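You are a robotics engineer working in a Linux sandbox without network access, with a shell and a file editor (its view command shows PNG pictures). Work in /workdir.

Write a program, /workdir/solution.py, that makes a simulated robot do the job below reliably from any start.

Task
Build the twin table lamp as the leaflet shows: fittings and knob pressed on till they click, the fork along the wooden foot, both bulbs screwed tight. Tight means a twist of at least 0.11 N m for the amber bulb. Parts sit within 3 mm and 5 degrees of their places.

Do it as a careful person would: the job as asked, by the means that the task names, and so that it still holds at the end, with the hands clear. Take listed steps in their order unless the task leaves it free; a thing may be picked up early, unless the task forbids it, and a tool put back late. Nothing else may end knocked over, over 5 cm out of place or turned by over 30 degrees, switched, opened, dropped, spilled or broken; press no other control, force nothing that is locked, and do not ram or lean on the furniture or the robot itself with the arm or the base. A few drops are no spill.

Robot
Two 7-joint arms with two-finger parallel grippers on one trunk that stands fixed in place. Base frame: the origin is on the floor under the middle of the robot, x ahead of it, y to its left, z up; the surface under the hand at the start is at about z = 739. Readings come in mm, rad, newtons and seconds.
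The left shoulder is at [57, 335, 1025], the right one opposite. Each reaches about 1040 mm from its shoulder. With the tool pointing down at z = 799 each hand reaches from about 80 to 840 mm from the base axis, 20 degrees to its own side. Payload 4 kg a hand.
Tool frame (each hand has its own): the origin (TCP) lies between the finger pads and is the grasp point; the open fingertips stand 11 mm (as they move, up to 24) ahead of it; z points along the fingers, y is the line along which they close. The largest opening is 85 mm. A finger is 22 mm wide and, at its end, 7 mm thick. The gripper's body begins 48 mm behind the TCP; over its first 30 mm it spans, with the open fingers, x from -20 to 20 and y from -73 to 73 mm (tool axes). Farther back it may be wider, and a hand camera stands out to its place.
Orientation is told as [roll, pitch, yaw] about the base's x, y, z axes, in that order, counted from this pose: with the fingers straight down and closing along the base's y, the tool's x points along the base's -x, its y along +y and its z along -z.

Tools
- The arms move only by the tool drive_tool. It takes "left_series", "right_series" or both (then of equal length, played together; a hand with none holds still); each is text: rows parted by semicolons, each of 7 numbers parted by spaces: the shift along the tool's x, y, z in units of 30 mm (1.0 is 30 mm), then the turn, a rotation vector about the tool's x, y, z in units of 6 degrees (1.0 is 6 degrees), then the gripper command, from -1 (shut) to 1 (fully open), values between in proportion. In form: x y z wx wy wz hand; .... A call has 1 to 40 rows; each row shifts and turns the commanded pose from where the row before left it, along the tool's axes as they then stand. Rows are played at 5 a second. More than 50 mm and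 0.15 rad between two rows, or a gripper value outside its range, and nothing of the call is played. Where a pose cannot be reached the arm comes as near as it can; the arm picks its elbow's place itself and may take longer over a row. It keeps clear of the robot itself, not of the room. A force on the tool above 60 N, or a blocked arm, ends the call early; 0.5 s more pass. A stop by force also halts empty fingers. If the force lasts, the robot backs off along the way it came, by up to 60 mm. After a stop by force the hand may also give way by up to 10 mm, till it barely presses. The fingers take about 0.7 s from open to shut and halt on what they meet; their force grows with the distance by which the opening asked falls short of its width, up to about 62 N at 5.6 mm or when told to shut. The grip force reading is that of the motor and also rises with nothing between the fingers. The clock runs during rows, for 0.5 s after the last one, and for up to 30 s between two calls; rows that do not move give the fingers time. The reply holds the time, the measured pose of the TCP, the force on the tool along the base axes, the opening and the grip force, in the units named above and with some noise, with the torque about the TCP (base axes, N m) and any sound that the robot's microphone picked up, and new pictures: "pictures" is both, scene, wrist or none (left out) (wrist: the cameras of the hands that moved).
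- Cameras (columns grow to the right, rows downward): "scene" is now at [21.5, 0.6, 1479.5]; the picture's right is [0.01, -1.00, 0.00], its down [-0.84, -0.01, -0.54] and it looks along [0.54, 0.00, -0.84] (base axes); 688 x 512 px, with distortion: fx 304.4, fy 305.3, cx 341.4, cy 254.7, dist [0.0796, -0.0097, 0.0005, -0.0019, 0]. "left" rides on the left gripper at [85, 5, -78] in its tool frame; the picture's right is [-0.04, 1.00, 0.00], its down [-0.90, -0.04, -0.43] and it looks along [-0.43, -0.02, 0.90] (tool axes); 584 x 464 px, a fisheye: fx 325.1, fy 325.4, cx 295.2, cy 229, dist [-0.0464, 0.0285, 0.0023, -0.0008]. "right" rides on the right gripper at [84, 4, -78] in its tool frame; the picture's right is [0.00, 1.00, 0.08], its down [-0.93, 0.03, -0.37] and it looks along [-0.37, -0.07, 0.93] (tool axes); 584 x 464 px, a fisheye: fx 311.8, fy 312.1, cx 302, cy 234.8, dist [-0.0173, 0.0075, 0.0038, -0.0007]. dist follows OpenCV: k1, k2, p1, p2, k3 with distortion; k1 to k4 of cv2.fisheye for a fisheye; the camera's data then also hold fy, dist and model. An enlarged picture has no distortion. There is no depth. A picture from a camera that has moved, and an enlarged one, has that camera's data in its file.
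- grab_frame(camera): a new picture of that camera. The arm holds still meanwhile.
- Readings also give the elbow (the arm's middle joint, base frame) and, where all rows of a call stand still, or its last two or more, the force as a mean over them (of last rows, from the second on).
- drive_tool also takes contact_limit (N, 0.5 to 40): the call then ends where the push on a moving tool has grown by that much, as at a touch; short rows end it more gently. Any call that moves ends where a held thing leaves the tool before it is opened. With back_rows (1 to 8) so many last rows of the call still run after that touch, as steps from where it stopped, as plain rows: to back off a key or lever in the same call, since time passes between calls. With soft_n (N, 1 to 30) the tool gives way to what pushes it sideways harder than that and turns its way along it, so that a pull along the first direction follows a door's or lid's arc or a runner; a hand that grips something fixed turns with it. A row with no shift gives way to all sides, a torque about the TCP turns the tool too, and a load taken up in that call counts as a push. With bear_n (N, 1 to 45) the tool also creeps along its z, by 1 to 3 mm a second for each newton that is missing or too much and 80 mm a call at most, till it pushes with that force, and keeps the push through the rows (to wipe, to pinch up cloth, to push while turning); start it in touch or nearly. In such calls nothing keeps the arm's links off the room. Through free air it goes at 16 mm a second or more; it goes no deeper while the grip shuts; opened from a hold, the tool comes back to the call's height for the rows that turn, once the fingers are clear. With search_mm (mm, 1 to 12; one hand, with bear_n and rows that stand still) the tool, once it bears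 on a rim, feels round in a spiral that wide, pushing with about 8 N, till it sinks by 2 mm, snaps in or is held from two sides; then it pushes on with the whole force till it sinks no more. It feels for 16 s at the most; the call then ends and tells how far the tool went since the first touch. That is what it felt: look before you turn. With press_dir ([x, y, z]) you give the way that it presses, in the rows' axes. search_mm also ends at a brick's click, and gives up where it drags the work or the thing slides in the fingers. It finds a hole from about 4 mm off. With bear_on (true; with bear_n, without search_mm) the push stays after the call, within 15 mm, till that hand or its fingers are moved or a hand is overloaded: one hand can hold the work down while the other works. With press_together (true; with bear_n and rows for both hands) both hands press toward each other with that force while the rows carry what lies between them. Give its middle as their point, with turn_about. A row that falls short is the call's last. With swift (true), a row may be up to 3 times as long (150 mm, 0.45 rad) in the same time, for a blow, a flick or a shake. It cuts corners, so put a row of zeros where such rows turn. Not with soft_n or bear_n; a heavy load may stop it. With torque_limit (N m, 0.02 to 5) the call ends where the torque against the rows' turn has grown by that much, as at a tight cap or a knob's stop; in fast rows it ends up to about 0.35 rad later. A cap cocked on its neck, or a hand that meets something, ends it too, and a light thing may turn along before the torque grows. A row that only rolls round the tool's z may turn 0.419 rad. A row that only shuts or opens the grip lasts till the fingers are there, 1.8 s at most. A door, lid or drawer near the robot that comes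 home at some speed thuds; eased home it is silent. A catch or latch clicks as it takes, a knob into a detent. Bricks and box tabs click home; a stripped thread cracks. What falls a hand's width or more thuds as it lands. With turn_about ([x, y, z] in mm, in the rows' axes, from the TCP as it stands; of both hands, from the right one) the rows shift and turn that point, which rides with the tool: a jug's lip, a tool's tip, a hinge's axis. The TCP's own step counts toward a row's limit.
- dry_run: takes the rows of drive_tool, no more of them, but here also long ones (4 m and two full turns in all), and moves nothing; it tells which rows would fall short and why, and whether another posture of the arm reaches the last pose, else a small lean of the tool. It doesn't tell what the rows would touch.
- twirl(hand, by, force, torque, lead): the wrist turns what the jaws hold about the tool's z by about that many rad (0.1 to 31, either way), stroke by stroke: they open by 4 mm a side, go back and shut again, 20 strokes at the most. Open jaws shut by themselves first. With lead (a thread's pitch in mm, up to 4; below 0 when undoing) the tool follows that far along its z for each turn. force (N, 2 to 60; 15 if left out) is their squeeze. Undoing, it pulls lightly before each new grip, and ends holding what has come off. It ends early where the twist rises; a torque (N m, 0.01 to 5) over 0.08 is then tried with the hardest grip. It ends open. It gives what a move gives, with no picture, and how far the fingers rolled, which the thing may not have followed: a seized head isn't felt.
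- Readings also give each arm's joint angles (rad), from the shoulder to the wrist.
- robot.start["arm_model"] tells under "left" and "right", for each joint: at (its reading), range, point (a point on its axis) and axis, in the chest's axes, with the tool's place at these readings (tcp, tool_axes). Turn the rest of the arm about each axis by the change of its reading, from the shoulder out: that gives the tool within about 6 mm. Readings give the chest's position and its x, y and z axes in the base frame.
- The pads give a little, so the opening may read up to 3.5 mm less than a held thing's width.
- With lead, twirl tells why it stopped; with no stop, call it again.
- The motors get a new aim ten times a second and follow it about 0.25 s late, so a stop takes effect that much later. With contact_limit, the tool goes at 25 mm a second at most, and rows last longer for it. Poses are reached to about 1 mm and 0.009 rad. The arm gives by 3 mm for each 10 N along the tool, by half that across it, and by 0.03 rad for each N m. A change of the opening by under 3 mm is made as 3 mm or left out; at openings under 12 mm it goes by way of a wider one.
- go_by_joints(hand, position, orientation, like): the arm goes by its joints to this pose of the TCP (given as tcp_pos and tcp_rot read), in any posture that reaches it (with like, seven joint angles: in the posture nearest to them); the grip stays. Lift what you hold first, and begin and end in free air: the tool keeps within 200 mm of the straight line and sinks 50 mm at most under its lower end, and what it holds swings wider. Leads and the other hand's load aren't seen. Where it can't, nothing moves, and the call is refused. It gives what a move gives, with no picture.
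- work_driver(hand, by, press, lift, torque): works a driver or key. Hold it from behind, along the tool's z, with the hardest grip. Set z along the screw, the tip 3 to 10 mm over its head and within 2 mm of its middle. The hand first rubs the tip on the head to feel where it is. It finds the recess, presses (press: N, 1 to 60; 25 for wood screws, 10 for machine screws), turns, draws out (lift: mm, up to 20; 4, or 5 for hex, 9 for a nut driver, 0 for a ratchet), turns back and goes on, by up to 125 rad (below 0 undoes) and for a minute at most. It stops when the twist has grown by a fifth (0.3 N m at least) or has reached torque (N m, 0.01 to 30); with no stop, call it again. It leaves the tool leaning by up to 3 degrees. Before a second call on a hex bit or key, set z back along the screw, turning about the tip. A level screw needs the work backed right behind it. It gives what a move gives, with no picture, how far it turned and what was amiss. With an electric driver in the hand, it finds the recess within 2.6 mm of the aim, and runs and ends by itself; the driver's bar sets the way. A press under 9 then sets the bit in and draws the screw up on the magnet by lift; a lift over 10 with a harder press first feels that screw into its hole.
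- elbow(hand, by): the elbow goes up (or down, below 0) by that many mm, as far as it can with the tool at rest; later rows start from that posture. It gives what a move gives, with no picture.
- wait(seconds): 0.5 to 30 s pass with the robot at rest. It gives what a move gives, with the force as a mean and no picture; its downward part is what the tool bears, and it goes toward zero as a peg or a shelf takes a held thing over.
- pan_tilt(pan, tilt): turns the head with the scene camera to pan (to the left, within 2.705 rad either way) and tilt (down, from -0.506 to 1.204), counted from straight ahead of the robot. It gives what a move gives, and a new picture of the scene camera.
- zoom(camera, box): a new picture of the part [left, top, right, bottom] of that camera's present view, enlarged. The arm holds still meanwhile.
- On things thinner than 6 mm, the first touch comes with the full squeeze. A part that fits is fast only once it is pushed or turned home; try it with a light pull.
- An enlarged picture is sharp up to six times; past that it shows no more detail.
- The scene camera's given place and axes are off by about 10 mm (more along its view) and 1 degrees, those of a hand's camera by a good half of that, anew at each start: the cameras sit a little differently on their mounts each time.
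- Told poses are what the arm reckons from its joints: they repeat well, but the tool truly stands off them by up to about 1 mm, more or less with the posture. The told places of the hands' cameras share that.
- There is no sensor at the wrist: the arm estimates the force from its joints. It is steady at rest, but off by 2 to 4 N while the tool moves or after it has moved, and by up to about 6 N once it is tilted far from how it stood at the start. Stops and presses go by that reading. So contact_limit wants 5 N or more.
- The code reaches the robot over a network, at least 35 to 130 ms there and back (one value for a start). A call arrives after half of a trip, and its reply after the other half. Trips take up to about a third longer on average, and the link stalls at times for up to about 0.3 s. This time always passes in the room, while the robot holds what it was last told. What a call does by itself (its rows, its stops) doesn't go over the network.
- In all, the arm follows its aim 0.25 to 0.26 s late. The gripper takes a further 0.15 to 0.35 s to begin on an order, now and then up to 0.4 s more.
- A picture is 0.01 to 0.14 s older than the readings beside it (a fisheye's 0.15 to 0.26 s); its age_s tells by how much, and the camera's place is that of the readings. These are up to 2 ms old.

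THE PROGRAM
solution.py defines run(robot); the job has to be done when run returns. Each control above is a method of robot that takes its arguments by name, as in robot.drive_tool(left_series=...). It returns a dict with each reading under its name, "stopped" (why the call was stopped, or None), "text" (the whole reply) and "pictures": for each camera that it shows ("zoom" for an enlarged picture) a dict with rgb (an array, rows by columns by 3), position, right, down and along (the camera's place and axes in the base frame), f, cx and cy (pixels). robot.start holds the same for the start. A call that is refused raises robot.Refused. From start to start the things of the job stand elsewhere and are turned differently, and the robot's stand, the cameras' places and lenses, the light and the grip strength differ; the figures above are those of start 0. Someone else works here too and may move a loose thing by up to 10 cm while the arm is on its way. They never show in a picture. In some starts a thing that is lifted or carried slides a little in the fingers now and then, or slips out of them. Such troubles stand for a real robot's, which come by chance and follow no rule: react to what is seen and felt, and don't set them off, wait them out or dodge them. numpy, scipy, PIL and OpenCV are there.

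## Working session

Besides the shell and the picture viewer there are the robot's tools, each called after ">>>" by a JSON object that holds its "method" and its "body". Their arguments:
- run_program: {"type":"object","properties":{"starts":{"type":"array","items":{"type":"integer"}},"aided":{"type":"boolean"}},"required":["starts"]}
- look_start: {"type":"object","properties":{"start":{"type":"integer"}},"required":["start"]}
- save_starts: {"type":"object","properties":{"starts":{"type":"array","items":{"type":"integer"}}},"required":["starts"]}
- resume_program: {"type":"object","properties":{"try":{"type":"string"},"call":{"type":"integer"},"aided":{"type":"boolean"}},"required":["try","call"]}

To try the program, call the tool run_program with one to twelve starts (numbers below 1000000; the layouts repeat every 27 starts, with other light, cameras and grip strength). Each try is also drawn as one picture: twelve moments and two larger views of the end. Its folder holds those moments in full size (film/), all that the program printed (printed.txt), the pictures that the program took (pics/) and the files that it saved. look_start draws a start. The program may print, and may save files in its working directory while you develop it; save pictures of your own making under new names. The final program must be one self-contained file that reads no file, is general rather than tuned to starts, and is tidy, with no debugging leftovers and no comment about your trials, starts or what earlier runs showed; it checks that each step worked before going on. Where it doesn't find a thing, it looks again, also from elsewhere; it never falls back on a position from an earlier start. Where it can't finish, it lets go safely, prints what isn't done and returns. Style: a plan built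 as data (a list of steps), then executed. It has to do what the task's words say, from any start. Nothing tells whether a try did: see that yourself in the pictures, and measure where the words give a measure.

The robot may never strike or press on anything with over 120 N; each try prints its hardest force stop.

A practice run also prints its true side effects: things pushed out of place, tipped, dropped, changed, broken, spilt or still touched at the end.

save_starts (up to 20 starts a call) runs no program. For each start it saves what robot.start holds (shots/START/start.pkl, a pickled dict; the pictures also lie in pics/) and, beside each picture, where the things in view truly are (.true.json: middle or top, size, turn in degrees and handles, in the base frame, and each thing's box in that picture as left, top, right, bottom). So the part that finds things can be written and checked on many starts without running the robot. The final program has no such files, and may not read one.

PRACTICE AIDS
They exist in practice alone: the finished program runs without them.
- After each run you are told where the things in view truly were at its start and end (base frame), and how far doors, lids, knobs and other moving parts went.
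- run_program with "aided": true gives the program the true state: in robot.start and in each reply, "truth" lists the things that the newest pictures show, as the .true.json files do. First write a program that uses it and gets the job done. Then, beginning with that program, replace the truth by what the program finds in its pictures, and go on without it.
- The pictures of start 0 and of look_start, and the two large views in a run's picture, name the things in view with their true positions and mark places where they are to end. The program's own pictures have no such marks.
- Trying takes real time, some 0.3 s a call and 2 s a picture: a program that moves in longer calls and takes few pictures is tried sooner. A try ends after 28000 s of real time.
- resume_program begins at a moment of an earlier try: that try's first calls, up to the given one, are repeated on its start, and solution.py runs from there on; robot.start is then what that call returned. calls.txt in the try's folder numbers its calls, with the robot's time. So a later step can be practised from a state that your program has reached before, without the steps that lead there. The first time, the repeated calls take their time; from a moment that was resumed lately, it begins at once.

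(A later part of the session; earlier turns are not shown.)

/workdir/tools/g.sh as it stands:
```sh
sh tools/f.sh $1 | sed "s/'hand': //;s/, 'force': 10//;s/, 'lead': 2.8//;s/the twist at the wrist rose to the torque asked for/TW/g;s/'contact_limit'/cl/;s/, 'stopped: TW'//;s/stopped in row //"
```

```bash
cd /workdir && cat src/70_planner.py src/65_bench.py
```

```text
# ---------------------------------------------------------------- choosing grips and ways

@dataclass(frozen=True)
class Grip:
    """A zone on a part's axis where the fingers can pinch it."""
    width: float
    floor: float          # the fingertips reach down to this height on the part
    heights: tuple        # the pinch point lies between these
    skew: float = 0.1     # how far the closing line may point along the axis
    across: bool = False  # the fingers must close along the part's y
    spare: float = 12.0   # how much wider than the part the fingers open
    aside: float = 0.0    # how far the zone stands off the part's axis, along its y
    cost: float = 0.0


GRIPS = {
    "foot": [Grip(27.5, 39, (47, 52), aside=12)],
    "knob": [Grip(28, 4.5, (9, 16))],
    "stem": [Grip(19.8, 56, (60, 75)), Grip(19.8, 22, (33, 38), cost=3)],
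    "fork": [Grip(27.5, 24, (30, 44), across=True), Grip(20, 50.5, (57, 62), cost=5), Grip(27.5, 0, (7, 7), cost=5)],
    "cap": [Grip(27, 4, (8, 15))],
    "holder": [Grip(28, 28, (36, 45)), Grip(20, 0, (1, 1), cost=3)],
    "bulb": [Grip(36, 40, (40, 40), skew=0.5), Grip(36, 40, (40, 40), skew=0.72, spare=8, cost=6)],
    "shade": [Grip(56, 48, (50, 66))],
}
BRIM = Grip(56, 0, (15, 15), spare=18)  # where a holder is steadied, well below the hand that turns its bulb
PAD_DEPTH, PAD_HALF_WIDTH = 8.5, 11.0  # the pinch point lies this far from a pad's end and from its sides
LIFT, HOVER = 32.0, 62.0


@dataclass(eq=False)
class Hold:
    part: Part
    held: np.ndarray  # the part's pose in the tool frame
    width: float
    spare: float = 12.0

    @property
    def opening(self):
        return round(self.width + self.spare)

    def tool(self, pose):
        """The tool's pose that puts the part at this pose."""
        return pose @ inverse(self.held)


@dataclass
class Way:
    """How an arm takes a part up, and where it can then put it."""
    cost: float
    arm: Arm
    hold: Hold
    pick: np.ndarray
    place: np.ndarray = None


def by_cost(ways):
    return sorted((way for way in ways if np.isfinite(way.cost)), key=lambda way: way.cost)


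def backed(tool, by):
    return tool @ shift(-Z * by)


def hover(arm, tool):
    """The pose from which the tool comes in, and to which it goes back."""
    return arm.raised(backed(tool, HOVER), backed(tool, HOVER)[2, 3])


class Planner:
    """Weighs poses and paths against the arms' reach and the things on the table."""

    def __init__(self, rig, bench):
        self.rig, self.bench = rig, bench
        self.missed = []  # tool poses at which taking or putting down went wrong

    def clearances(self, arm, cloud, poses, without):
        """How near points that ride on the tool come to the table, the clutter, the other hand and each part."""
        points = np.vstack([apply(pose, cloud) for pose in poses])
        gaps = [points[:, 2].min() - self.bench.table, self.bench.clutter_distance(points).min()]
        hands = [(PALM, other.pose) for other in self.rig.arms if other is not arm]
        for shape, pose in hands + self.bench.things(without):
            near = points[length(points - apply(pose, shape.middle)) < shape.radius + 30]
            gaps.append(shape.distance(apply(inverse(pose), near)).min() if len(near) else 30)
        return np.array(gaps)

    def cost(self, arm, hold, tool, lift):
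        """How bad it is to close or open the fingers at this pose, with the part going straight up or down by lift."""
        poses = [tool, backed(tool, LIFT), shift(Z * lift) @ tool, hover(arm, tool)]
        strain = max(arm.strain(pose) for pose in poses)
        if np.isinf(strain):
            return strain
        table, *gaps = self.clearances(arm, hand_points(hold.opening), poses, hold.part)
        if min(table, gaps[0] + 4, *gaps[1:]) < 0:  # the map shows the clutter larger than it is
            return np.inf
        misses = sum(length((tool - pose)[:3, 3]) < 20 and abs(tool - pose)[:3, :3].max() < 0.3 for pose in self.missed)
        crowding = sum((max(0, 15 - gap) / 10) ** 2 + 2 * max(0, 4 - gap) + 20 * (gap < 0) for gap in gaps)
        return strain + 5 * misses + crowding

    def holds(self, part, grips, leans):
        """All ways in which fingers that close level can pinch the part, as (cost, hold, tool pose)."""
        scale, axis, ground = self.bench.scale, part.pose[:3, 2], part.shape.lowest(part.pose)
        for grip, yaw, lean in itertools.product(grips, ROUND, np.radians(leans)):
            closing = ring(np.array(heading(part.pose[:3, 0]) + yaw))
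            if abs(closing @ axis) > grip.skew or grip.across and abs(closing @ part.pose[:3, 1]) < 0.99:
                continue
            ahead = apply(turn(closing * lean), -Z)
            side = np.cross(closing, ahead)
            height = grip.floor * scale - PAD_DEPTH * (ahead @ axis) + PAD_HALF_WIDTH * abs(side @ axis)
            pinch = apply(part.pose, Y * grip.aside * scale + Z * np.clip(height, *np.multiply(grip.heights, scale)))
            pinch[2] = max(pinch[2], ground + 3 + PAD_DEPTH * np.cos(lean) + PAD_HALF_WIDTH * abs(np.sin(lean)))
            tool = backed(frame(side, closing, ahead, pinch), fingertip(grip.width * scale) - PAD_DEPTH)
            pose = part.pose if part.has_heading else part.pose @ turn(Z * yaw * np.sign(axis[2]))
            yield grip.cost + abs(lean) + 2 * lean ** 2 + 3 * abs(closing @ axis), \
                Hold(part, inverse(tool) @ pose, grip.width * scale, grip.spare), tool

    def picks(self, part, grips=(), leans=np.arange(-60, 61, 7.5), lift=LIFT):
        """Ways of taking hold of the part, best first; the leans of the tool are in degrees."""
        ways = []
        for cost, hold, tool in self.holds(part, grips or GRIPS[part.kind], leans):
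            if part.shape.distance(apply(inverse(hold.held), hand_points(hold.opening))).min() > 0.8:
                ways += [Way(cost + self.cost(arm, hold, tool, lift), arm, hold, tool) for arm in self.rig.arms]
        return by_cost(ways)

    def from_above(self, part, height, width, leans=(0,)):
        """Ways of bringing the fingertips down to a height on the part's axis, best first."""
        ways = []
        for arm, yaw, lean in itertools.product(self.rig.arms, ROUND, leans):
            tool = tool_pose(part.pose[:3, 3] + Z * height, yaw, lean * np.cross(unit(part.middle - arm.shoulder), Z))
            tool = backed(tool, fingertip(width))
            hold = Hold(part, inverse(tool) @ part.pose, width)
            ways.append(Way(10 * lean + self.cost(arm, hold, tool, 0), arm, hold, tool))
        return by_cost(ways)

    def first_feasible(self, ways):
        """The first of the ways whose pick the robot can get to, or None."""
        for way in ways[:30]:
            there = self.route(way.arm, way.arm.pose, hover(way.arm, way.pick), None)
            if there and way.arm.can_follow([*there, way.pick]):
                return way
        return None

    def placings(self, way, goals, lift, most_lean):
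        """The way, carried on to each of the part's goal poses that suits it, best first."""
        arm, hold, ways = way.arm, way.hold, []
        end_on = max(0, 0.9 - angle(apply(inverse(hold.held), arm.mount[:3, 3]) - hold.part.shape.middle, Z))
        for tool in map(hold.tool, goals):
            lean = angle(tool[:3, 2], -Z)
            if lean < most_lean:
                cost = 2 * lean + 2 * lean ** 2 + end_on * (10 if hold.part.kind == "bulb" else 1)
                ways.append(Way(way.cost + cost + self.cost(arm, hold, tool, lift), arm, hold, way.pick, tool))
        return by_cost(ways)

    def transfer(self, picks, goals, lift, most_lean):
        """The best way from one of the picks to one of the goals that the robot can follow, or None."""
        ways = []
        for pick in picks:
            if len(ways) > 8 and pick.cost > ways[8].cost:
                break
            ways = by_cost(ways + self.placings(pick, goals, lift, most_lean)[:2])
        for way in ways[:20]:
            arm, lifted, above = way.arm, shift(Z * LIFT) @ way.pick, shift(Z * lift) @ way.place
            there = self.route(arm, arm.pose, hover(arm, way.pick), None)
            onward = there and self.route(arm, lifted, above, way.hold)
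            if onward and arm.can_follow([*there, way.pick, lifted, *onward, way.place]):
                return way
        return None

    def detour(self, picks):
        """The best way of bringing one of the parts to a better place on the table, given their picks; or None."""
        ways = [(self.transfer(picks[part], goals, LIFT, 1.2), rank)
                for part in picks for rank, goals in enumerate(self.bench.resting_poses(part))]
        return best_of([(None, -np.inf), *((way, -way.cost - 15 * rank) for way, rank in ways if way)])[0]

    def cloud(self, hold):
        """Points on the hand and on what it holds."""
        if hold is None:
            return hand_points(WIDEST)
        return np.vstack([hand_points(round(hold.width)), apply(hold.held, hold.part.shape.skin(5)[0])])

    def is_roomy(self, arm, pose):
        return self.clearances(arm, self.cloud(None), [pose], None).min() > 25

    def is_near_lamp(self, arm, pose):
        """Whether the lamp, if it is moved, can be in the way of the hand at this pose."""
        points, foot = apply(pose, self.cloud(arm.hold)), self.bench.lamp["foot"]
        low = points[points[:, 2] < self.bench.lamp_points[:, 2].max() + 10]
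        return bool((length((low - foot.middle)[:, :2]) < foot.shape.radius + STRAY).any())

    def route(self, arm, start, end, hold, least_margin=6):
        """Waypoints from start to end, over the loose things and if possible over the lamp; None if there are none."""
        cloud, load = self.cloud(hold), hold and hold.part
        at_ends = self.clearances(arm, cloud, [start, end], load)
        floors = self.bench.table + np.arange(115, 330, 35)
        over_lamp = max(self.bench.lamp_points[:, 2].max() + 26, floors[0])
        for margin, floor in itertools.product(sorted({20, 6, least_margin})[::-1], (over_lamp, *floors)):
            up, down = (arm.climb(pose, floor - apply(pose, cloud)[:, 2].min()) for pose in (start, end))
            corners = up + down[::-1]
            poses = arm.path([start, *corners, end], 15, 0.12)
            if margin > 6 and np.isinf(sum(map(arm.strain, corners))) or not all(map(arm.reaches, poses[2:])):
                continue
            if (self.clearances(arm, cloud, poses, load) > np.minimum(at_ends - 3, margin)).all():
                return [*corners, end]
        return None

    def vantage(self, arm, above, mouth):
        """A pose near the given one from which the camera sees the mouth of a seat past the held part."""
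        hold, rim = arm.hold, mouth + 14 * ring(ROUND)
        options = []
        for share, aside, rise in itertools.product((0.25, 0.5, 0.75, 1), (-45, 0, 45), (0, 20, 50, 90)):
            pose = shift(share * (mouth - (above @ arm.mount)[:3, 3]) * [1, 1, 0]) @ above @ shift(Y * aside)
            pose = arm.raised(pose, pose[2, 3] + rise)
            camera = pose @ arm.mount
            ray, back = mouth - camera[:3, 3], inverse(pose @ hold.held)
            line = arm.line(above, pose, 10, 1)
            if (np.isfinite(arm.strain(pose)) and angle(ray, camera[:3, 2]) < 0.5 and length(ray) > 100
                    and self.clearances(arm, self.cloud(hold), line, hold.part).min() > 6):
                hidden = hold.part.shape.hides(apply(back, rim), apply(back, camera[:3, 3])).mean()
                options.append((pose, -2 * hidden - angle(ray, -Z) - abs(rise - 20) / 200 - abs(aside) / 300))
        ranked = (pose for pose, _ in sorted(options, key=lambda option: -option[1]))
        return next((pose for pose in ranked if self.route(arm, arm.pose, pose, hold)), above)


# ---------------------------------------------------------------- what is known of the table

HANDY = np.array([440, 0])  # where both arms reach best
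STRAY = 112.0               # how far someone else may have moved a thing


@dataclass(eq=False)
class Part:
    kind: str
    shape: Shape
    pose: np.ndarray

    @property
    def middle(self):
        return apply(self.pose, self.shape.middle)

    @property
    def tilt(self):
        return np.degrees(angle(self.pose[:3, 2], Z))

    @property
    def has_heading(self):
        """Whether a turn about the vertical changes its looks."""
        return self.kind in ("foot", "fork") or 5 < self.tilt < 175

    def locate(self, guess, views, screens, rise):
        """Its pose by new pictures, near the guessed one and at most about rise higher or lower, and the merit."""
        guesses = swivelled(self.shape, guess, Z, (0, -0.1, 0.1) if self.has_heading else (0,))
        rays = [unit(self.middle - view.eye) for view in views]
        if len(rays) == 1 and rays[0][2] > -0.2:  # seen from the side, its height shows but its distance does not
            axes = turn(Z * heading(rays[0]))
            moves = freedom(0.3, 4, 4, 0, 0, 0, axes=axes)
            return locate(self.shape, guesses, views, moves, screens, plane=axes[:3, 1:3].T)
        return locate(self.shape, guesses, views, freedom(4, 4, rise, 0, 0, 0.2 * self.has_heading), screens)


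class Bench:
    """The lamp as far as it is built, the loose parts, and a map of everything else."""

    def __init__(self, foot, scale):
        self.table, self.scale = foot[2, 3], scale
        self.shapes = {kind: shape.scaled(scale) for kind, shape in SHAPES.items()}
        self.lamp = {"foot": Part("foot", self.shapes["foot"], foot)}
        self.loose = []
        self.clutter = self.corner = None

    def things(self, *without):
        return [(part.shape, part.pose) for part in [*self.lamp.values(), *self.loose] if part not in without]

    def seat(self, step, owner=None):
        """Where the step's part belongs, given the pose of the part that takes it."""
        return (self.lamp[step.onto].pose if owner is None else owner) @ shift(np.array(step.seat) * self.scale)

    def in_seat(self, step, seat, views):
        """The pose of a part that stands in the seat, home or not, and the merit of that."""
        yaws = spaced(-0.35, 0.35, 0.07) if step.kind == "fork" else [0]
        guesses = [shift(Z * rise) @ seat @ turn(Z * yaw) for rise in spaced(0, min(step.depth, 20), 4) for yaw in yaws]
        moves = freedom(1, 1, 3, 0.05, 0.05, 0.1 * (step.kind == "fork"))
        pose, merit = locate(self.shapes[step.kind], guesses, views, moves, self.things(self.lamp.get(step.name)), 3)
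        if step.kind != "shade":  # only a shade has the room to stand askew
            pose = shift([*seat[:2, 3], pose[2, 3]]) @ turn(Z * heading(pose[:3, 0]))
        return pose, merit

    def twist(self, pose):
        """By how much a fork in this pose is turned out of the foot's line."""
        return wrap(heading(pose[:3, 0]) - heading(self.lamp["foot"].pose[:3, 0]), np.pi)

    @property
    def lamp_points(self):
        return np.vstack([apply(part.pose, part.shape.skin(7)[0]) for part in self.lamp.values()])

    def lamp_gap(self, point):
        """How far a point lies from the lamp, as seen from above."""
        return length((self.lamp_points - point)[:, :2]).min()

    @property
    def riders(self):
        """The loose parts that lie on the lamp."""
        return [part for part in self.loose
                if self.lamp_gap(part.middle) < 8 and part.shape.lowest(part.pose) > self.table + 20]

    @property
    def crown(self):
        """The fork and all that it carries."""
        return [part for name, part in self.lamp.items() if name not in ("foot", "knob", "stem")]

    def follow(self, parts, pivots, views, screens=()):
        """Finds how a group of parts has turned about one of the pivots; returns the merit."""
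        anchor = parts[0].pose
        group = joined((part.shape, inverse(anchor) @ part.pose) for part in parts)
        guesses = [turn(Z * by, pivot.middle) @ anchor for pivot in pivots for by in spaced(-0.6, 0.6, 0.06)]
        pose, merit = locate(group, guesses, views, freedom(3, 3, 0, 0, 0, 0.1), screens, span=9)
        if merit > CREDIBLE:
            self.move(parts, pose @ inverse(anchor))
        return merit

    def follow_lamp(self, views):
        """Finds how fork and foot have turned about the stem or a holder; tells whether both were found."""
        crown, stem = self.crown, self.lamp["stem"]
        base = [part for part in self.lamp.values() if part not in crown]
        merit = self.follow(crown, [stem, *(part for part in crown if part.kind == "holder")], views)
        self.move(base, shift((self.lamp["fork"].pose - stem.pose)[:3, 3] * [1, 1, 0]))
        return min(merit, self.follow(base, [stem], views, self.things(*base))) > CREDIBLE

    def fit_foot(self, guess, views):
        foot = self.lamp["foot"]
        screens = [(shape, guess @ inverse(foot.pose) @ at) for shape, at in self.things(foot, *self.loose)]
        return foot.locate(guess, views, screens, 0)

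    def spot_foot(self, view):
        """The foot's pose by one picture from afar, where it was or up to a hand's width away, and the merit."""
        foot = self.lamp["foot"]
        fits = [self.fit_foot(foot.pose, [view])]
        if fits[0][1] < 0.68:
            shifts = grid(*[spaced(-STRAY, STRAY, 4)] * 2, [0])
            poses = swivelled(foot.shape, foot.pose, Z, spaced(-0.24, 0.24, 0.08))
            guess, _ = best_of(best_shift(foot.shape, pose, [view], shifts, 3) for pose in poses)
            fits.append(self.fit_foot(guess, [view]))
        pose, merit = best_of(fits)
        return pose, merit * (in_sight(apply(pose, foot.shape.skin(15)[0]), view, ()).mean() > 0.4)

    def find_lamp(self, volume):
        """Looks for the lamp where it was, and else all over the table."""
        foot = self.lamp["foot"]

        def fit(guess):
            return self.fit_foot(guess, volume.views_of(apply(guess, 48 * Z)))

        pose, merit = fit(foot.pose)
        found = volume.find("foot", foot.shape, [])[0] if merit < 0.5 else None
        if found is not None:
            guesses = swivelled(foot.shape, shift(Z * (self.table - found[2, 3])) @ found, Z, (0, np.pi))
            pose, merit = best_of([(pose, merit), *map(fit, guesses)])
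        if merit < CREDIBLE:
            raise Trouble("the foot is not to be seen")
        self.move_lamp(pose @ inverse(foot.pose))
        if self.crown:
            self.follow(self.crown, [self.lamp["stem"]], volume.views_of(self.lamp["fork"].middle))

    @staticmethod
    def move(parts, motion):
        for part in parts:
            part.pose = motion @ part.pose

    def move_lamp(self, motion):
        self.move([*self.lamp.values(), *self.riders], motion)

    def update(self, volume, step):
        """Takes stock anew; the step is the one that is under way."""
        self.find_lamp(volume)
        if step.onto:
            seat = self.seat(step)
            pose, merit = self.in_seat(step, seat, volume.views_of(apply(seat, self.shapes[step.kind].middle)))
            self.lamp.pop(step.name, None)
            if merit > CREDIBLE:
                self.lamp[step.name] = Part(step.kind, self.shapes[step.kind], pose)
        self.find_loose(volume)
        self.map_clutter(volume)

    def find_loose(self, volume):
        self.loose = []
        wanted = [step.kind for step in PLAN if step.onto and step.name not in self.lamp]
        for kind in sorted(wanted, key=list(REST_TILTS).index):
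            shape = self.shapes[kind]
            pose, merit = volume.find(kind, shape, self.things())
            if merit > CREDIBLE:
                above = shape.lowest(pose) - self.table
                self.loose.append(Part(kind, shape, shift(-Z * above * (above < 5)) @ pose))

    def map_clutter(self, volume):
        """Maps how far each place is from whatever is no part of the lamp."""
        heights, self.corner = volume.heights(), volume.corner
        for part in [*self.lamp.values(), *self.loose]:
            cells = np.round((apply(part.pose, part.shape.skin(3)[0]) - self.corner)[:, 1::-1] / Volume.CELL)
            outside = cv2.fillConvexPoly(np.ones(heights.shape, np.uint8), cv2.convexHull(cells.astype(np.int32)), 0)
            ground = max(part.shape.lowest(part.pose) - self.table - 2, 0)
            margin = 45 if ground > 5 and part in self.loose and part.kind != "fork" else 8
            under = ndimage.distance_transform_edt(outside) * Volume.CELL < margin
            heights[under] = np.minimum(heights[under], ground)
        levels = np.arange(64, dtype=np.float32)[:, None, None]
        free = np.uint8((levels + 0.5) * Volume.CELL > np.minimum(heights, 285))
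        flat = np.minimum([cv2.distanceTransform(layer, cv2.DIST_L2, 0) for layer in free], 1000) ** 2
        squares = np.dstack([(flat + (levels - level) ** 2).min(0) for level in levels])
        self.clutter = (np.sqrt(squares) - 0.5) * Volume.CELL

    def clutter_distance(self, points):
        return ndimage.map_coordinates(self.clutter, ((points - self.corner) / Volume.CELL).T, order=1, mode="nearest")

    def room(self, points, *without):
        """How far the points lie from the clutter and from all parts but the given ones."""
        return np.min([self.clutter_distance(points),
                       *(shape.distance(apply(inverse(pose), points)) for shape, pose in self.things(*without))], 0)

    def crowds(self, part, within):
        """Whether the lamp stands that near to a part on the table."""
        return self.lamp_gap(part.middle) < within and part not in self.riders

    def better_stand(self, crowded):
        """A short, free slide that takes the lamp away from the crowded parts and toward the robot, or None."""
        points, options = self.lamp_points, [(None, -np.inf)]
        for slide in 45 * ring(ROUND):
            now, *later = (self.room(points + share * slide, *self.lamp.values()).min() for share in (0, 0.3, 0.6, 1))
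            if min(later) > min(now - 1, 10):
                gaps = [self.lamp_gap(part.middle - slide) for part in crowded]
                far = length((self.lamp["foot"].middle + slide)[:2] - HANDY)
                options.append((slide, min(gaps, default=0) - far / 3))
        return best_of(options)[0]

    def free_spots(self, part):
        """Roomy places on the table within easy reach of both arms, best first."""
        spots = grid(spaced(320, 620, 15), spaced(-300, 300, 15), [self.table + 10])
        room = self.room(spots, part)
        worth = np.minimum(room - part.shape.radius, 80) - length(spots[:, :2] - HANDY) / 8
        worth[room < part.shape.radius + 10] = -np.inf
        for _ in range(3):
            if np.isfinite(worth.max()):
                best = spots[worth.argmax()]
                worth[length(spots - best) < 120] = -np.inf
                yield best

    def at_rest(self, part, pose):
        """The pose on the table into which the part settles from the given one."""
        tilt = angle(pose[:3, 2], Z)
        rest = min(np.radians(table_tilts(part.kind)), key=lambda rest: abs(rest - tilt))
        pose = turn(unit(swing(Z, pose[:3, 2])) * (rest - tilt), apply(pose, part.shape.middle)) @ pose
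        return shift(Z * (self.table - part.shape.lowest(pose))) @ pose

    def resting_poses(self, part):
        """Sets of poses in which the part could be put down, best first: upright, or else lying across the table."""
        spots, any_way = list(self.free_spots(part)), ROUND[::2]
        across = [yaw for yaw in ROUND if abs(np.sin(yaw)) < 0.3]
        for tilt in table_tilts(part.kind):
            for yaws in (across, any_way) if 90 <= tilt < 180 else (any_way,):
                turns = [turn(Z * yaw) @ turn(X * np.radians(way)) for yaw in yaws for way in {tilt, -tilt}]
                aloft = shift(Z * 5 * (part.kind == "stem" and tilt > 0))  # the fingers are wider than a lying stem
                yield [aloft @ self.at_rest(part, shift(spot) @ turned @ shift(-part.shape.middle))
                       for spot in spots for turned in turns]
```

```bash
cd /workdir && cat src/00_head.py src/05_plan.py src/60_robot.py src/40_fit.py
```

```text
"""Builds the twin table lamp: knob, stem, fork, cap, two holders, two bulbs, two shades.

Lengths are in mm, angles in rad, forces in N. Poses are 4 x 4 matrices in the base frame.
"""
import contextlib
import copy
import itertools
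import re
from dataclasses import dataclass
from functools import cached_property, lru_cache

import cv2
import numpy as np
from numpy.linalg import inv as inverse
from scipy import ndimage
from scipy.optimize import least_squares
from scipy.spatial import ConvexHull
from scipy.spatial.transform import Rotation

# ---------------------------------------------------------------- the plan

@dataclass(frozen=True)
class Step:
    action: str         # the method of Builder that does the step
    name: str           # the part's name in the lamp; its last word is the part's kind
    onto: str = ""      # the part that takes it
    seat: tuple = ()    # where its bottom ends, in that part's frame
    depth: float = 0.0  # how far it goes down from the mouth of its seat

    @property
    def kind(self):
        return self.name.split()[-1]


PLAN = [
    Step("press_on", "knob", "foot", (58, -28, 35.3), 11.7),
    Step("press_on", "stem", "foot", (0, 12, 37), 20),
    Step("press_on", "fork", "stem", (0, 0, 60), 20),
    Step("press_on", "cap", "fork", (0, 0, 50), 11),
    Step("press_on", "first holder", "fork", (62, 0, 54.3), 13.7),
    Step("press_on", "second holder", "fork", (-62, 0, 54.3), 13.7),
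    Step("screw_in", "first bulb", "first holder", (0, 0, 32), 16),
    Step("screw_in", "second bulb", "second holder", (0, 0, 32), 16),
    Step("set_on", "first shade", "first holder", (0, 0, 17), 73),
    Step("set_on", "second shade", "second holder", (0, 0, 17), 73),
    Step("straighten", "fork"),
]


# ---------------------------------------------------------------- the robot

DOWN = np.diag([-1.0, 1.0, -1.0, 1.0])
PITCH = 2.8  # of the bulbs' thread


class Trouble(Exception):
    """A step did not go as it should."""


def tool_pose(position, yaw, lean=(0, 0)):
    return shift(position) @ turn([lean[0], lean[1], 0]) @ turn(Z * yaw) @ DOWN


def zoom_box(picture, rays):
    """The box, in a camera's plain picture, that holds the rays (given in the camera's axes)."""
    matrix = np.array([[picture["f"], 0, picture["cx"]], [0, picture.get("fy", picture["f"]), picture["cy"]], Z])
    project = cv2.fisheye.projectPoints if picture.get("model") == "fisheye" else cv2.projectPoints
    bending = np.array(picture.get("dist", np.zeros(4)), float)
    pixels = project(np.array(rays, float)[:, None], np.zeros(3), np.zeros(3), matrix, bending)[0][:, 0]
    size = np.array(picture["rgb"].shape[1::-1])
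    low = np.clip(pixels.min(0), 0, size - 40)
    return [round(float(v)) for v in (*low, *np.clip(pixels.max(0), low + 40, size))]


def cone(point, radius):
    """Four rays that graze a ball about the point, which is given in a camera's axes."""
    return [point + sign * radius * unit(np.cross(point, axis)) for axis in (X, Y) for sign in (-1, 1)]


class Arm:
    """One arm with its gripper and its camera."""

    def __init__(self, rig, hand):
        self.rig, self.hand, self.side = rig, hand, 1 if hand == "left" else -1
        start = rig.robot.start
        model = start["arm_model"][hand]
        shoulder, elbow, wrist = np.array(model["point"])[[1, 3, 5]]
        self.shoulder = np.array(start["chest position"]) + shoulder @ np.array(start["chest axes"])
        self.upper, self.fore, self.last = length(elbow - shoulder), length(wrist - elbow), length(model["tcp"] - wrist)
        self.lens, self.plain = Lens(), start["pictures"][hand]
        self.told_mount = inverse(self.pose) @ told_pose(self.plain)
        self.reach = self.upper + self.fore - 8
        self.parking = tool_pose([470, self.side * 560, 1020], self.side * np.pi)
        self.asked_gap, self.hold = WIDEST, None

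    def reading(self, name):
        return np.array(self.rig.readings[f"{self.hand}_{name}"], float)

    @property
    def pose(self):
        axes = Rotation.from_euler("xyz", self.reading("tcp_rot")).as_matrix()
        return frame(*axes.T, self.reading("tcp_pos")) @ DOWN

    @property
    def position(self):
        return self.reading("tcp_pos")

    @property
    def gap(self):
        return float(self.reading("finger_gap"))

    @property
    def mount(self):
        """The camera's true pose in the tool frame."""
        return self.told_mount @ self.lens.fix

    def wrist(self, pose):
        return pose[:3, 3] - self.last * pose[:3, 2]

    def easy_yaw(self, pose):
        """The yaw at which the last joint is in the middle of its range."""
        return heading(self.wrist(pose) - self.shoulder) + self.side * np.pi

    def coordinates(self, pose):
        """Position, yaw and lean of a pose, with the yaw on the branch that the last joint can take."""
        lean, middle = swing(-Z, pose[:3, 2]), self.easy_yaw(pose)
        return np.array([*pose[:3, 3], middle + wrap(heading(-(turn(-lean) @ pose)[:3, 0]) - middle), *lean[:2]])

    def reaches(self, pose):
        """Whether the wrist is in reach and clear of the trunk and the other arm."""
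        wrist = self.wrist(pose)
        return 290 < length(wrist - self.shoulder) < self.reach and wrist[0] > 220 and self.side * wrist[1] > -230

    def strain(self, pose):
        """How awkward a pose is: 0 if it is easy, infinite if the joints cannot take it."""
        if not self.reaches(pose):
            return np.inf
        span = self.wrist(pose) - self.shoulder
        far, out = length(span), unit(span)
        along = (self.upper ** 2 - self.fore ** 2 + far ** 2) / (2 * far)
        elbow = out * along + unit(Z - out * out[2]) * np.sqrt(self.upper ** 2 - along ** 2)
        forearm = unit(span - elbow)
        inward = np.cross(forearm, pose[:3, 2]) @ unit(np.cross(Z, out))
        roll = abs(self.coordinates(pose)[3] - self.easy_yaw(pose))
        if roll > 2.6 or angle(forearm, pose[:3, 2]) > 1.95 or elbow[:2] @ unit(span[:2]) < 25:
            return np.inf
        return max(0, far - self.reach + 50) / 25 + max(0, roll - 1.8) + 0.1 * roll + 4 * max(0, 0.4 - inward)

    def raised(self, pose, height):
        """The pose at another height, drawn toward the shoulder as far as the arm's length demands."""
        pose = shift(Z * (height - pose[2, 3])) @ pose
        span = self.wrist(pose) - self.shoulder
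        excess = length(span[:2]) - np.sqrt(max((self.reach - 12) ** 2 - span[2] ** 2, 0))
        return shift(-unit(span * [1, 1, 0]) * max(excess, 0)) @ pose

    def climb(self, pose, rise):
        """Waypoints that lead up from the pose, as steeply as the arm's length allows."""
        stages = [self.raised(pose, pose[2, 3] + height) for height in spaced(0, rise, 50)[1:] if rise > 5]
        return [stage for stage, above in zip(stages, stages[1:]) if length((above - pose)[:2, 3]) > 1] + stages[-1:]

    def line(self, start, end, step, swivel, eased=False):
        """Poses from start (left out) to end, at most step and swivel apart."""
        a, b = self.coordinates(start), self.coordinates(end)
        if length(rotation_vector(inverse(start) @ end)) < 0.1:
            b[3] = a[3] + wrap(b[3] - a[3])
        span = max(length((b - a)[:3]) / step, (abs(b - a)[3] + length((b - a)[4:])) / swivel, 1e-3)
        count = int(np.ceil(span)) + (2 if eased and span > 0.3 else 0)
        pace = np.minimum(np.minimum(np.arange(1, count + 1), np.arange(count, 0, -1)), 3 if eased else 1)
        return [tool_pose(c[:3], c[3], c[4:]) for c in a + np.outer(np.cumsum(pace) / pace.sum(), b - a)]

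    def path(self, waypoints, step, swivel, eased=False):
        return [pose for a, b in zip(waypoints, waypoints[1:]) for pose in self.line(a, b, step, swivel, eased)]

    def series(self, poses):
        """The rows that take the tool from where it is through the poses."""
        steps = [inverse(a) @ b for a, b in zip([self.pose, *poses], poses)]
        grip = np.clip(2 * self.asked_gap / WIDEST - 1, -1, 1)
        rows = [[*step[:3, 3] / 30, *np.degrees(rotation_vector(step)) / 6, grip] for step in steps]
        return {f"{self.hand}_series": "; ".join(" ".join(f"{v:.5f}" for v in row) for row in rows)}

    def can_follow(self, waypoints):
        try:
            reply = self.rig.call("dry_run", **self.series(self.path([self.pose, *waypoints], 300, 0.7)))
        except Trouble:
            return False
        return "fall short" not in reply["text"]

    def drive(self, poses, **options):
        reply = self.rig.call("drive_tool", **self.series(poses), **options)
        if self.hold and ("left the tool" in (reply["stopped"] or "") or self.gap < self.hold.width / 2):
            kind, self.hold = self.hold.part.kind, None
            raise Trouble(f"the {kind} slipped out of the fingers")
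        return reply

    def go(self, *waypoints, step=40):
        """Moves through free air, in straight lines through the waypoints."""
        poses = self.path([self.pose, *waypoints], step, 0.125, True) + [waypoints[-1]]
        for chunk in np.array_split(np.array(poses), (len(poses) + 39) // 40):
            stopped = self.drive(list(chunk))["stopped"]
            off = inverse(self.pose) @ chunk[-1]
            if stopped or length(off[:3, 3]) > 9 or length(rotation_vector(off)) > 0.024:
                raise Trouble(f"the {self.hand} arm stopped short: {stopped or 'out of reach'}")

    def feel(self, pose, limit=8, step=3):
        """Moves slowly to the pose; tells whether a touch ended the move."""
        return bool(self.drive(self.line(self.pose, pose, step, 0.03, True)[:40], contact_limit=limit)["stopped"])

    def bear(self, force, **options):
        """Pushes straight down; past 45 N the arm's springiness adds the rest."""
        self.drive([self.pose] * 6, bear_n=min(force, 45), press_dir=(-self.pose[2, :3]).tolist(), **options)
        if force > 45 and not self.rig.clicked:
            self.drive([shift(-Z * depth) @ self.pose for depth in spaced(0, 0.35 * (force - 45), 0.7)])

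    def settle(self, pose):
        """Takes out what a move has left over."""
        for _ in range(2):
            off = pose[:3, 3] - self.position
            if length(off) > 1.0:
                self.go(shift(off - 0.3 * unit(off)) @ self.pose)

    def unwind(self):
        """Rolls the last joint away from the end of its range."""
        joint = self.reading("joint angles")[6]
        by = self.side * (np.clip(joint, -1.8, 1.8) - joint)
        if abs(by) > 0.05:
            self.drive([self.pose @ turn(Z * roll) for roll in spaced(0, by, 0.14)[1:]])

    def untwist(self):
        """Goes back to the elbow-up posture if the shoulder or the wrist has flipped over."""
        joints = self.reading("joint angles")
        if max(abs(joints[[0, 2, 4]])) > 1.5 or min(joints[[1, 5]]) < 0:
            self.rig.call("go_by_joints", hand=self.hand, position=self.position.tolist(),
                          orientation=self.reading("tcp_rot").tolist(), like=[-0.5 * self.side, 0.4, 0, 1.4, 0, 1.3, 0])

    def twirl(self, by, squeeze, torque):
        """Turns the bulb between the fingers; returns how far they rolled and whether the torque was reached."""
        lead = PITCH if by > 0 else -PITCH
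        reply = self.rig.call("twirl", hand=self.hand, by=by, force=squeeze, torque=torque, lead=lead)
        return reply["fingers rolled"], "twist" in (reply["stopped"] or "")

    def open_to(self, gap):
        self.asked_gap, self.hold = min(gap, WIDEST), None
        self.drive([self.pose] * 3)

    def look(self, point, radius):
        """An enlarged picture of a ball about the point."""
        return self.picture(cone(apply(inverse(self.pose @ self.mount), point), radius))

    def look_wide(self):
        return self.picture(cone(Z - 0.05 * Y, 0.878))

    def picture(self, rays):
        reply = self.rig.call("zoom", camera=self.hand, box=zoom_box(self.plain, rays))
        fingers = [(finger_shape(round(arm.gap)), arm.pose) for arm in self.rig.arms if arm is self or arm.hold]
        return View(reply["pictures"]["zoom"], self.lens, fingers)


class Rig:
    """The robot, with its newest readings and whether it has heard a part click home."""

    def __init__(self, robot):
        self.robot, self.readings = robot, dict(robot.start)
        self.clicked = False
        self.arms = [Arm(self, "left"), Arm(self, "right")]
        self.lens, self.plain = Lens(), self.call("pan_tilt", pan=0, tilt=0.95)["pictures"]["scene"]

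    def look(self, point, radius):
        """An enlarged picture of a ball about the point, by the head's camera."""
        box = zoom_box(self.plain, cone(apply(inverse(told_pose(self.plain)), point), radius))
        hands = [(shape, arm.pose) for arm in self.arms for shape in (PALM, finger_shape(round(arm.gap)))]
        return View(self.call("zoom", camera="scene", box=box)["pictures"]["zoom"], self.lens, hands)

    def call(self, name, **arguments):
        try:
            reply = getattr(self.robot, name)(**arguments)
        except self.robot.Refused as refusal:
            raise Trouble(f"{name} was refused: {refusal}") from refusal
        self.readings.update(reply)
        self.clicked |= bool(re.search(r"heard:.*snap", reply["text"]))
        return reply


# ---------------------------------------------------------------- fitting shapes to pictures

CREDIBLE = 0.38  # the merit from which a fit is believed


def in_sight(points, view, screens):
    """Which of the points lie in the picture with none of the (shape, pose) screens before them."""
    seen = view.shows(points)
    near_robot = sample(view.clear, view.project(points)) < 1
    for things, doubtful in ((screens, True), (view.screens, near_robot)):
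        for shape, pose in things:
            back, asked = inverse(pose), seen & doubtful
            if asked.any():
                seen[asked] = ~shape.hides(apply(back, points[asked]), apply(back, view.eye))
    return seen


def seen_outline(shape, pose, view, screens=()):
    """The visible outline: points, tangents, and directions across the line of sight."""
    points, tangents = shape.outline(apply(inverse(pose), view.eye), 1.5 if shape.radius < 30 else 2.5)
    points, tangents = apply(pose, points), tangents @ pose[:3, :3].T
    across = np.cross(tangents, unit(points - view.eye))
    seen = in_sight(points, view, [(shape, pose), *screens]) & (length(across) > 0.25)
    return points[seen], tangents[seen], unit(across[seen])


def best_shift(shape, pose, views, shifts, slack, screens=()):
    """The pose, among the shifted ones, whose outline lies best on edges, and its score."""
    total, count = np.zeros(len(shifts)), 20
    for view in views:
        points, tangents, _ = seen_outline(shape, pose, view, screens)
        if len(points):
            a, b = unit(view.project(points + 0.1 * tangents) - view.project(points)).T
            blur = min(max(1.0, round(2 * slack / view.grain(points.mean(0))) / 2), 20)
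            for some in np.array_split(np.arange(len(points)), len(points) // 100 + 1):
                edges = sample(view.spread_edges(blur), view.project(points[some] + shifts[:, None]))
                total += np.minimum(edges[..., 0] * (b * b - a * a)[some] - edges[..., 1] * (2 * a * b)[some], 1).sum(1)
            count += len(points)
    best = int(np.argmax(total))
    return shift(shifts[best]) @ pose, total[best] / count


def match_edges(shape, pose, view, reach, screens=()):
    """For each outline point: the direction across it, how far that way an edge lies, and its weight."""
    points, tangents, across = seen_outline(shape, pose, view, screens)
    if not len(points):
        return points, across, np.zeros(0), np.zeros(0)
    grain = view.grain(points.mean(0))
    reach = max(reach, 1.5 * grain)
    steps = np.arange(-int(2 * reach / grain) - 2, int(2 * reach / grain) + 3) * grain / 2
    lines = points[:, None] + across[:, None] * steps[:, None]
    sideways = np.cross(unit(points - view.eye), across)[:, None] * grain
    tone = np.mean([sample(view.tone, view.project(lines + k * sideways)) for k in (-2, 0, 2)], 0)
    slope = length(tone[:, 2:] - tone[:, :-2])
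    before, here, after = slope[:, :-2], slope[:, 1:-1], slope[:, 2:]
    weight = edge_weight(here) * (here >= before) * (here > after)
    pick = np.arange(len(points)), np.argmax(weight * here ** 0.3 * np.exp(-(steps[2:-2] / reach) ** 2), 1)
    bend = np.maximum(2 * here - before - after, 1e-6)[pick]
    offset = steps[2:-2][pick[1]] + np.clip((after - before)[pick] / (2 * bend), -1, 1) * grain / 2
    return points, across, offset, weight[pick]


def refine(shape, pose, views, freedom, screens=(), reaches=(2.0, 1.2, 0.8, 0.5)):
    """Fits the pose to edges; returns it with the share of the outline that edges bear out.

    Each row of freedom is a motion (shift, rotation vector) of the size by which the pose may be off.
    """
    moved, support = np.zeros(len(freedom)), 0.0
    for reach in reaches:
        points, across, offset, weight = map(np.concatenate, zip(*(
            match_edges(shape, pose, view, reach, screens) for view in views)))
        if len(points) < 12:
            return pose, 0.0
        middle = apply(pose, shape.middle)
        slopes = np.hstack([across, np.cross(points - middle, across)]) @ freedom.T
        step = np.zeros(len(freedom))
        for tolerance in reach * np.array([1, 0.6, 0.4, 0.3]):
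            trust = weight / (1 + ((offset - slopes @ step) / tolerance) ** 2) ** 2
            step = np.linalg.solve((slopes.T * trust) @ slopes + np.eye(len(step)), (slopes.T * trust) @ offset - moved)
        moved += step
        motion = step @ freedom
        pose = shift(motion[:3]) @ turn(motion[3:], middle) @ pose
        support = float(np.mean(weight * (np.abs(offset - slopes @ step) < max(reach, 0.5))))
    return pose, support


def freedom(*sizes, axes=np.eye(4)):
    """Motions along and about three axes, of the given six sizes."""
    return np.diag(sizes) @ np.kron(np.eye(2), axes[:3, :3].T)


def colour_match(shape, pose, views, screens=()):
    """The share of the shape's visible surface that has its colour in the pictures."""
    points, normals, colours = shape.skin(4 if shape.radius < 50 else 7)
    points, normals = apply(pose, points), normals @ pose[:3, :3].T
    matches = [np.zeros(1)]
    for view in views:
        seen = (normals * unit(view.eye - points)).sum(1) > 0.3
        seen[seen] = in_sight(points[seen], view, [(shape, pose), *screens])
        matches += [sample(view.likeness(colour), view.project(points[seen & (colours == colour)]))
                    for colour in set(colours[seen])]
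    return float(np.concatenate(matches).mean())


def locate(shape, guesses, views, moves, screens=(), span=6.0, plane=(X, Y)):
    """Searches a plane round the guessed poses and fits the best; returns the pose and its merit, from 0 to 1."""
    if not views:
        return guesses[0], 0.0
    step = max(span / 8, 0.7)
    shifts = grid(*[spaced(-span, span, step)] * 2) @ np.array(plane)
    pose, _ = best_of(best_shift(shape, guess, views, shifts, 0.7 * step, screens) for guess in guesses)
    finest = np.clip(1.5 * max(view.grain(apply(pose, shape.middle)) for view in views), 0.5, 1.2)
    pose, support = refine(shape, pose, views, moves, screens, np.geomspace(max(1.5 * step, 1.5), finest, 4))
    return pose, support * np.sqrt(colour_match(shape, pose, views, screens))


def best_of(fits):
    return max(fits, key=lambda fit: fit[1])


def swivelled(shape, pose, axis, turns):
    """The pose turned about the shape's middle by each of the angles."""
    return [turn(axis * by, apply(pose, shape.middle)) @ pose for by in turns]
```

```bash
cd /workdir && cat src/25_parts.py; cat tools/h.sh; cat exp/flip.py; ls runs | tail -30; ls src tools exp | head -120
```

```text
# ---------------------------------------------------------------- the kit, at its drawn size

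def arc(radius, height, first, last, count):
    return [(max(radius * np.cos(a), 0).round(6), height + radius * np.sin(a))
            for a in np.radians(np.linspace(first, last, count))]


def fork_arm(side):
    outward = shift([0, 0, 34.5]) @ turn(Y * side * np.pi / 2)
    bend = [shift([side * (48 + 14 * np.sin(a)), 0, 48.5 - 14 * np.cos(a)]) @ turn(Y * side * (np.pi / 2 - a))
            for a in np.radians([15, 45, 75])]
    return [rod("pale", 13.6, 0, 26, outward, rims=(2,)),
            rod("pale", 10, 24, 40, outward, rims=()),
            rod("pale", 13.6, 38, 48, outward, rims=(1,)),
            *(rod("pale", 13.3, -6.5, 6.5, at, rims=()) for at in bend),
            Lathe("pale", [(0, 48), (13.7, 48), (13.7, 68), (11.2, 68), (10.2, 67), (10.2, 54), (0, 54)], (2, 4),
                  shift([side * 62, 0, 0]))]


SHAPES = {
    "foot": Shape(
        Box("brown", (179.4, 109.4, 30), shift([0, 0, 18.6]), 3),
        rod("pale", 26, 34, 37, shift([0, 12, 0])),
        tube("pale", 10.15, 13.75, 37, 57, shift([0, 12, 0]), rims=(2, 3)),
        rod("brass", 16, 33, 34.2, shift([58, -28, 0]), rims=(2,)),
        rod("brass", 3, 33, 47, shift([58, -28, 0]), rims=())),
    "knob": Shape(Lathe("black", [(0, 13), (3.2, 13), (3.2, 0), (14, 0), (14, 17), (12.5, 18.5), (0, 18.5)],
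                        (2, 3, 4))),
    "stem": Shape(tube("pale", 7.7, 9.9, 0, 80)),
    "fork": Shape(
        Lathe("pale", [(0, 20), (10.2, 20), (10.2, 0), (13.75, 0), (13.75, 49), (0, 49)], (2, 3, 4)),
        rod("pale", 10, 49, 61), *fork_arm(1), *fork_arm(-1)),
    "cap": Shape(Lathe("red", [(0, 12), (10.2, 12), (10.2, 0), (13.5, 0), (13.5, 16.5), (10.5, 19.6), (0, 20.5)],
                       (2, 3, 4, 5))),
    "holder": Shape(Lathe("black", [(0, 0), (9, 0), (10, 1), (10, 14), (28, 14), (28, 17), (25, 17), (25, 22), (23, 25),
                                    (14, 25), (14, 48), (8.4, 48), (7.3, 47), (7.3, 32), (0, 32)],
                          (2, 4, 5, 7, 8, 10, 11))),
    "bulb": Shape(
        Lathe("pale", [(0, 0), (3, 0), (6.6, 4), (6.6, 16), (0, 16)]),
        Lathe("pale", [(0, 16), (7, 16), (9, 18), (13.5, 27), (0, 27)], (1, 3)),
        Lathe("amber", [(0, 27), (13.5, 27), *arc(18, 40, -30, 90, 33)])),
    "shade": Shape(tube("pale", 25.5, 28, 0, 70)),
}

BORES = {"knob": 3.2, "cap": 10.2}  # the radius of the hole in their underside

# The tilts, in degrees about its own x axis, at which each part can come to rest.
REST_TILTS = {"foot": (0,), "fork": (0, 90, 180), "shade": (0, 90), "holder": (0, 36, 114, 180), "bulb": (0, 71),
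              "stem": (0, 90), "cap": (0, 90, 180), "knob": (0, 90, 180)}


def rest_turns(kind, tilt):
    """The ways in which a part can be turned when it rests at that tilt."""
    yaws = np.radians(np.arange(0, 360, 10)) if tilt % 180 or kind in ("foot", "fork") else [0]
    return [turn(Z * yaw) @ turn(X * np.radians(tilt)) for yaw in yaws]


def table_tilts(kind):
    """The tilts at which a part can be put on the bare table."""
    return [tilt for tilt in REST_TILTS[kind] if tilt or kind != "bulb"]


sh tools/g.sh runs/$1 | grep -v "fit spot_foot" | grep -v "{cl: 12}.*gap [0-9.]* *$" | cut -c1-170
exec(open('/workdir/tools/dev.py').read())
from collections import defaultdict
R=defaultdict(list);ims=[]
for run in sorted(glob.glob('runs/03[456]_*')+glob.glob('runs/028_*')+glob.glob('runs/023_*')):
    s,F=pickle.load(open(run+'/fits.pkl','rb'));table=pickle.load(open(sorted(glob.glob(run+'/bench*.pkl'))[0],'rb'))['table']
    for who,kind,n,g,pose,m in F:
        if who=='sight' and kind in('knob','cap') and abs(pose[2,2])>.99:
            S=SHAPES[kind].scaled(s)
            if S.lowest(pose)>table+5: continue
            L=Lens();v=load(f'{run}/v{n[0]:03d}',L);L.fix,L.table_tint=v.d['fix'],np.r_[v.d['tint'],4.8][:3];v.screens=[(finger_shape(round(v.d['gap'])),v.d['tool'])]
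            mid=apply(pose,S.middle);up=shift(mid)@shift(-S.middle);dn=turn(X*np.pi,mid)@up
            ms=[refine(S,p,[v],freedom(1,1,.3,0,0,0))[1] for p in (up,dn)]
            r={'knob':3.2,'cap':10.2}[kind]*s;top=mid+Z*S.middle[2]
            t=lambda r:sample(v.tint,v.project(top+r*ring(ROUND)))[:,2]
            step=np.median(t(r+1.7)-t(r-1.7));cen=np.median(t(11.7*s))-np.median(t(1))
            inv='036_start117' in run and n[0]>200 or '036_start112' in run and kind=='cap' and 600<n[0]<640
            R[kind,inv].append((ms[1]/ms[0],step,cen))
            if kind=='cap' and '036_start112' in run: ims.append(v.rgb)
for k,x in R.items(): print(k,len(x),'min',np.min(x,0),'med',np.median(x,0),'max',np.max(x,0))
mont(ims,4,260)
033_start56
034_start140
034_start141
034_start162
034_start190
034_start194
034_start83
035_start108
035_start116
035_start146
035_start192
035_start218
035_start83
036_start109
036_start112
036_start113
036_start115
036_start117
036_start118
037_start112
038_start112
039_start12
039_start13
039_start14
039_start15
039_start16
039_start17
040_start12
040_start15
040_start17
exp:
base0.py
cal.pkl
cal1.py
cal2.py
cal3.py
cl.py
col.pkl
col.py
col1.py
col2.py
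col3.py
dbg.py
det1.py
det2.py
det3.py
drop.py
e1.py
e10.py
e11.py
e12.py
e13.py
e14.py
e15.py
e16.py
e2.py
e3.py
e4.py
e5.py
e6.py
e7.py
e8.py
e9.py
expo.py
fits.pkl
fix4.npy
flip.py
flip2.py
hull1.py
m1.py
m2.py
mem.py
mem2.py
mkbench.py
ph.py
r1.py
r34.py
res.py
s2.py
s3.py
s4.py
sim.py
sp.py
sv.py

src:
00_head.py
05_plan.py
10_geometry.py
20_solids.py
25_parts.py
30_view.py
40_fit.py
45_search.py
47_calibrate.py
50_hand.py
60_robot.py
65_bench.py
70_planner.py
80_builder.py

tools:
build.sh
dev.py
f.sh
g.sh
h.sh
lg.sh
mont.py
off.py
ov.py
snaps.py
sub.py
truth.py
```

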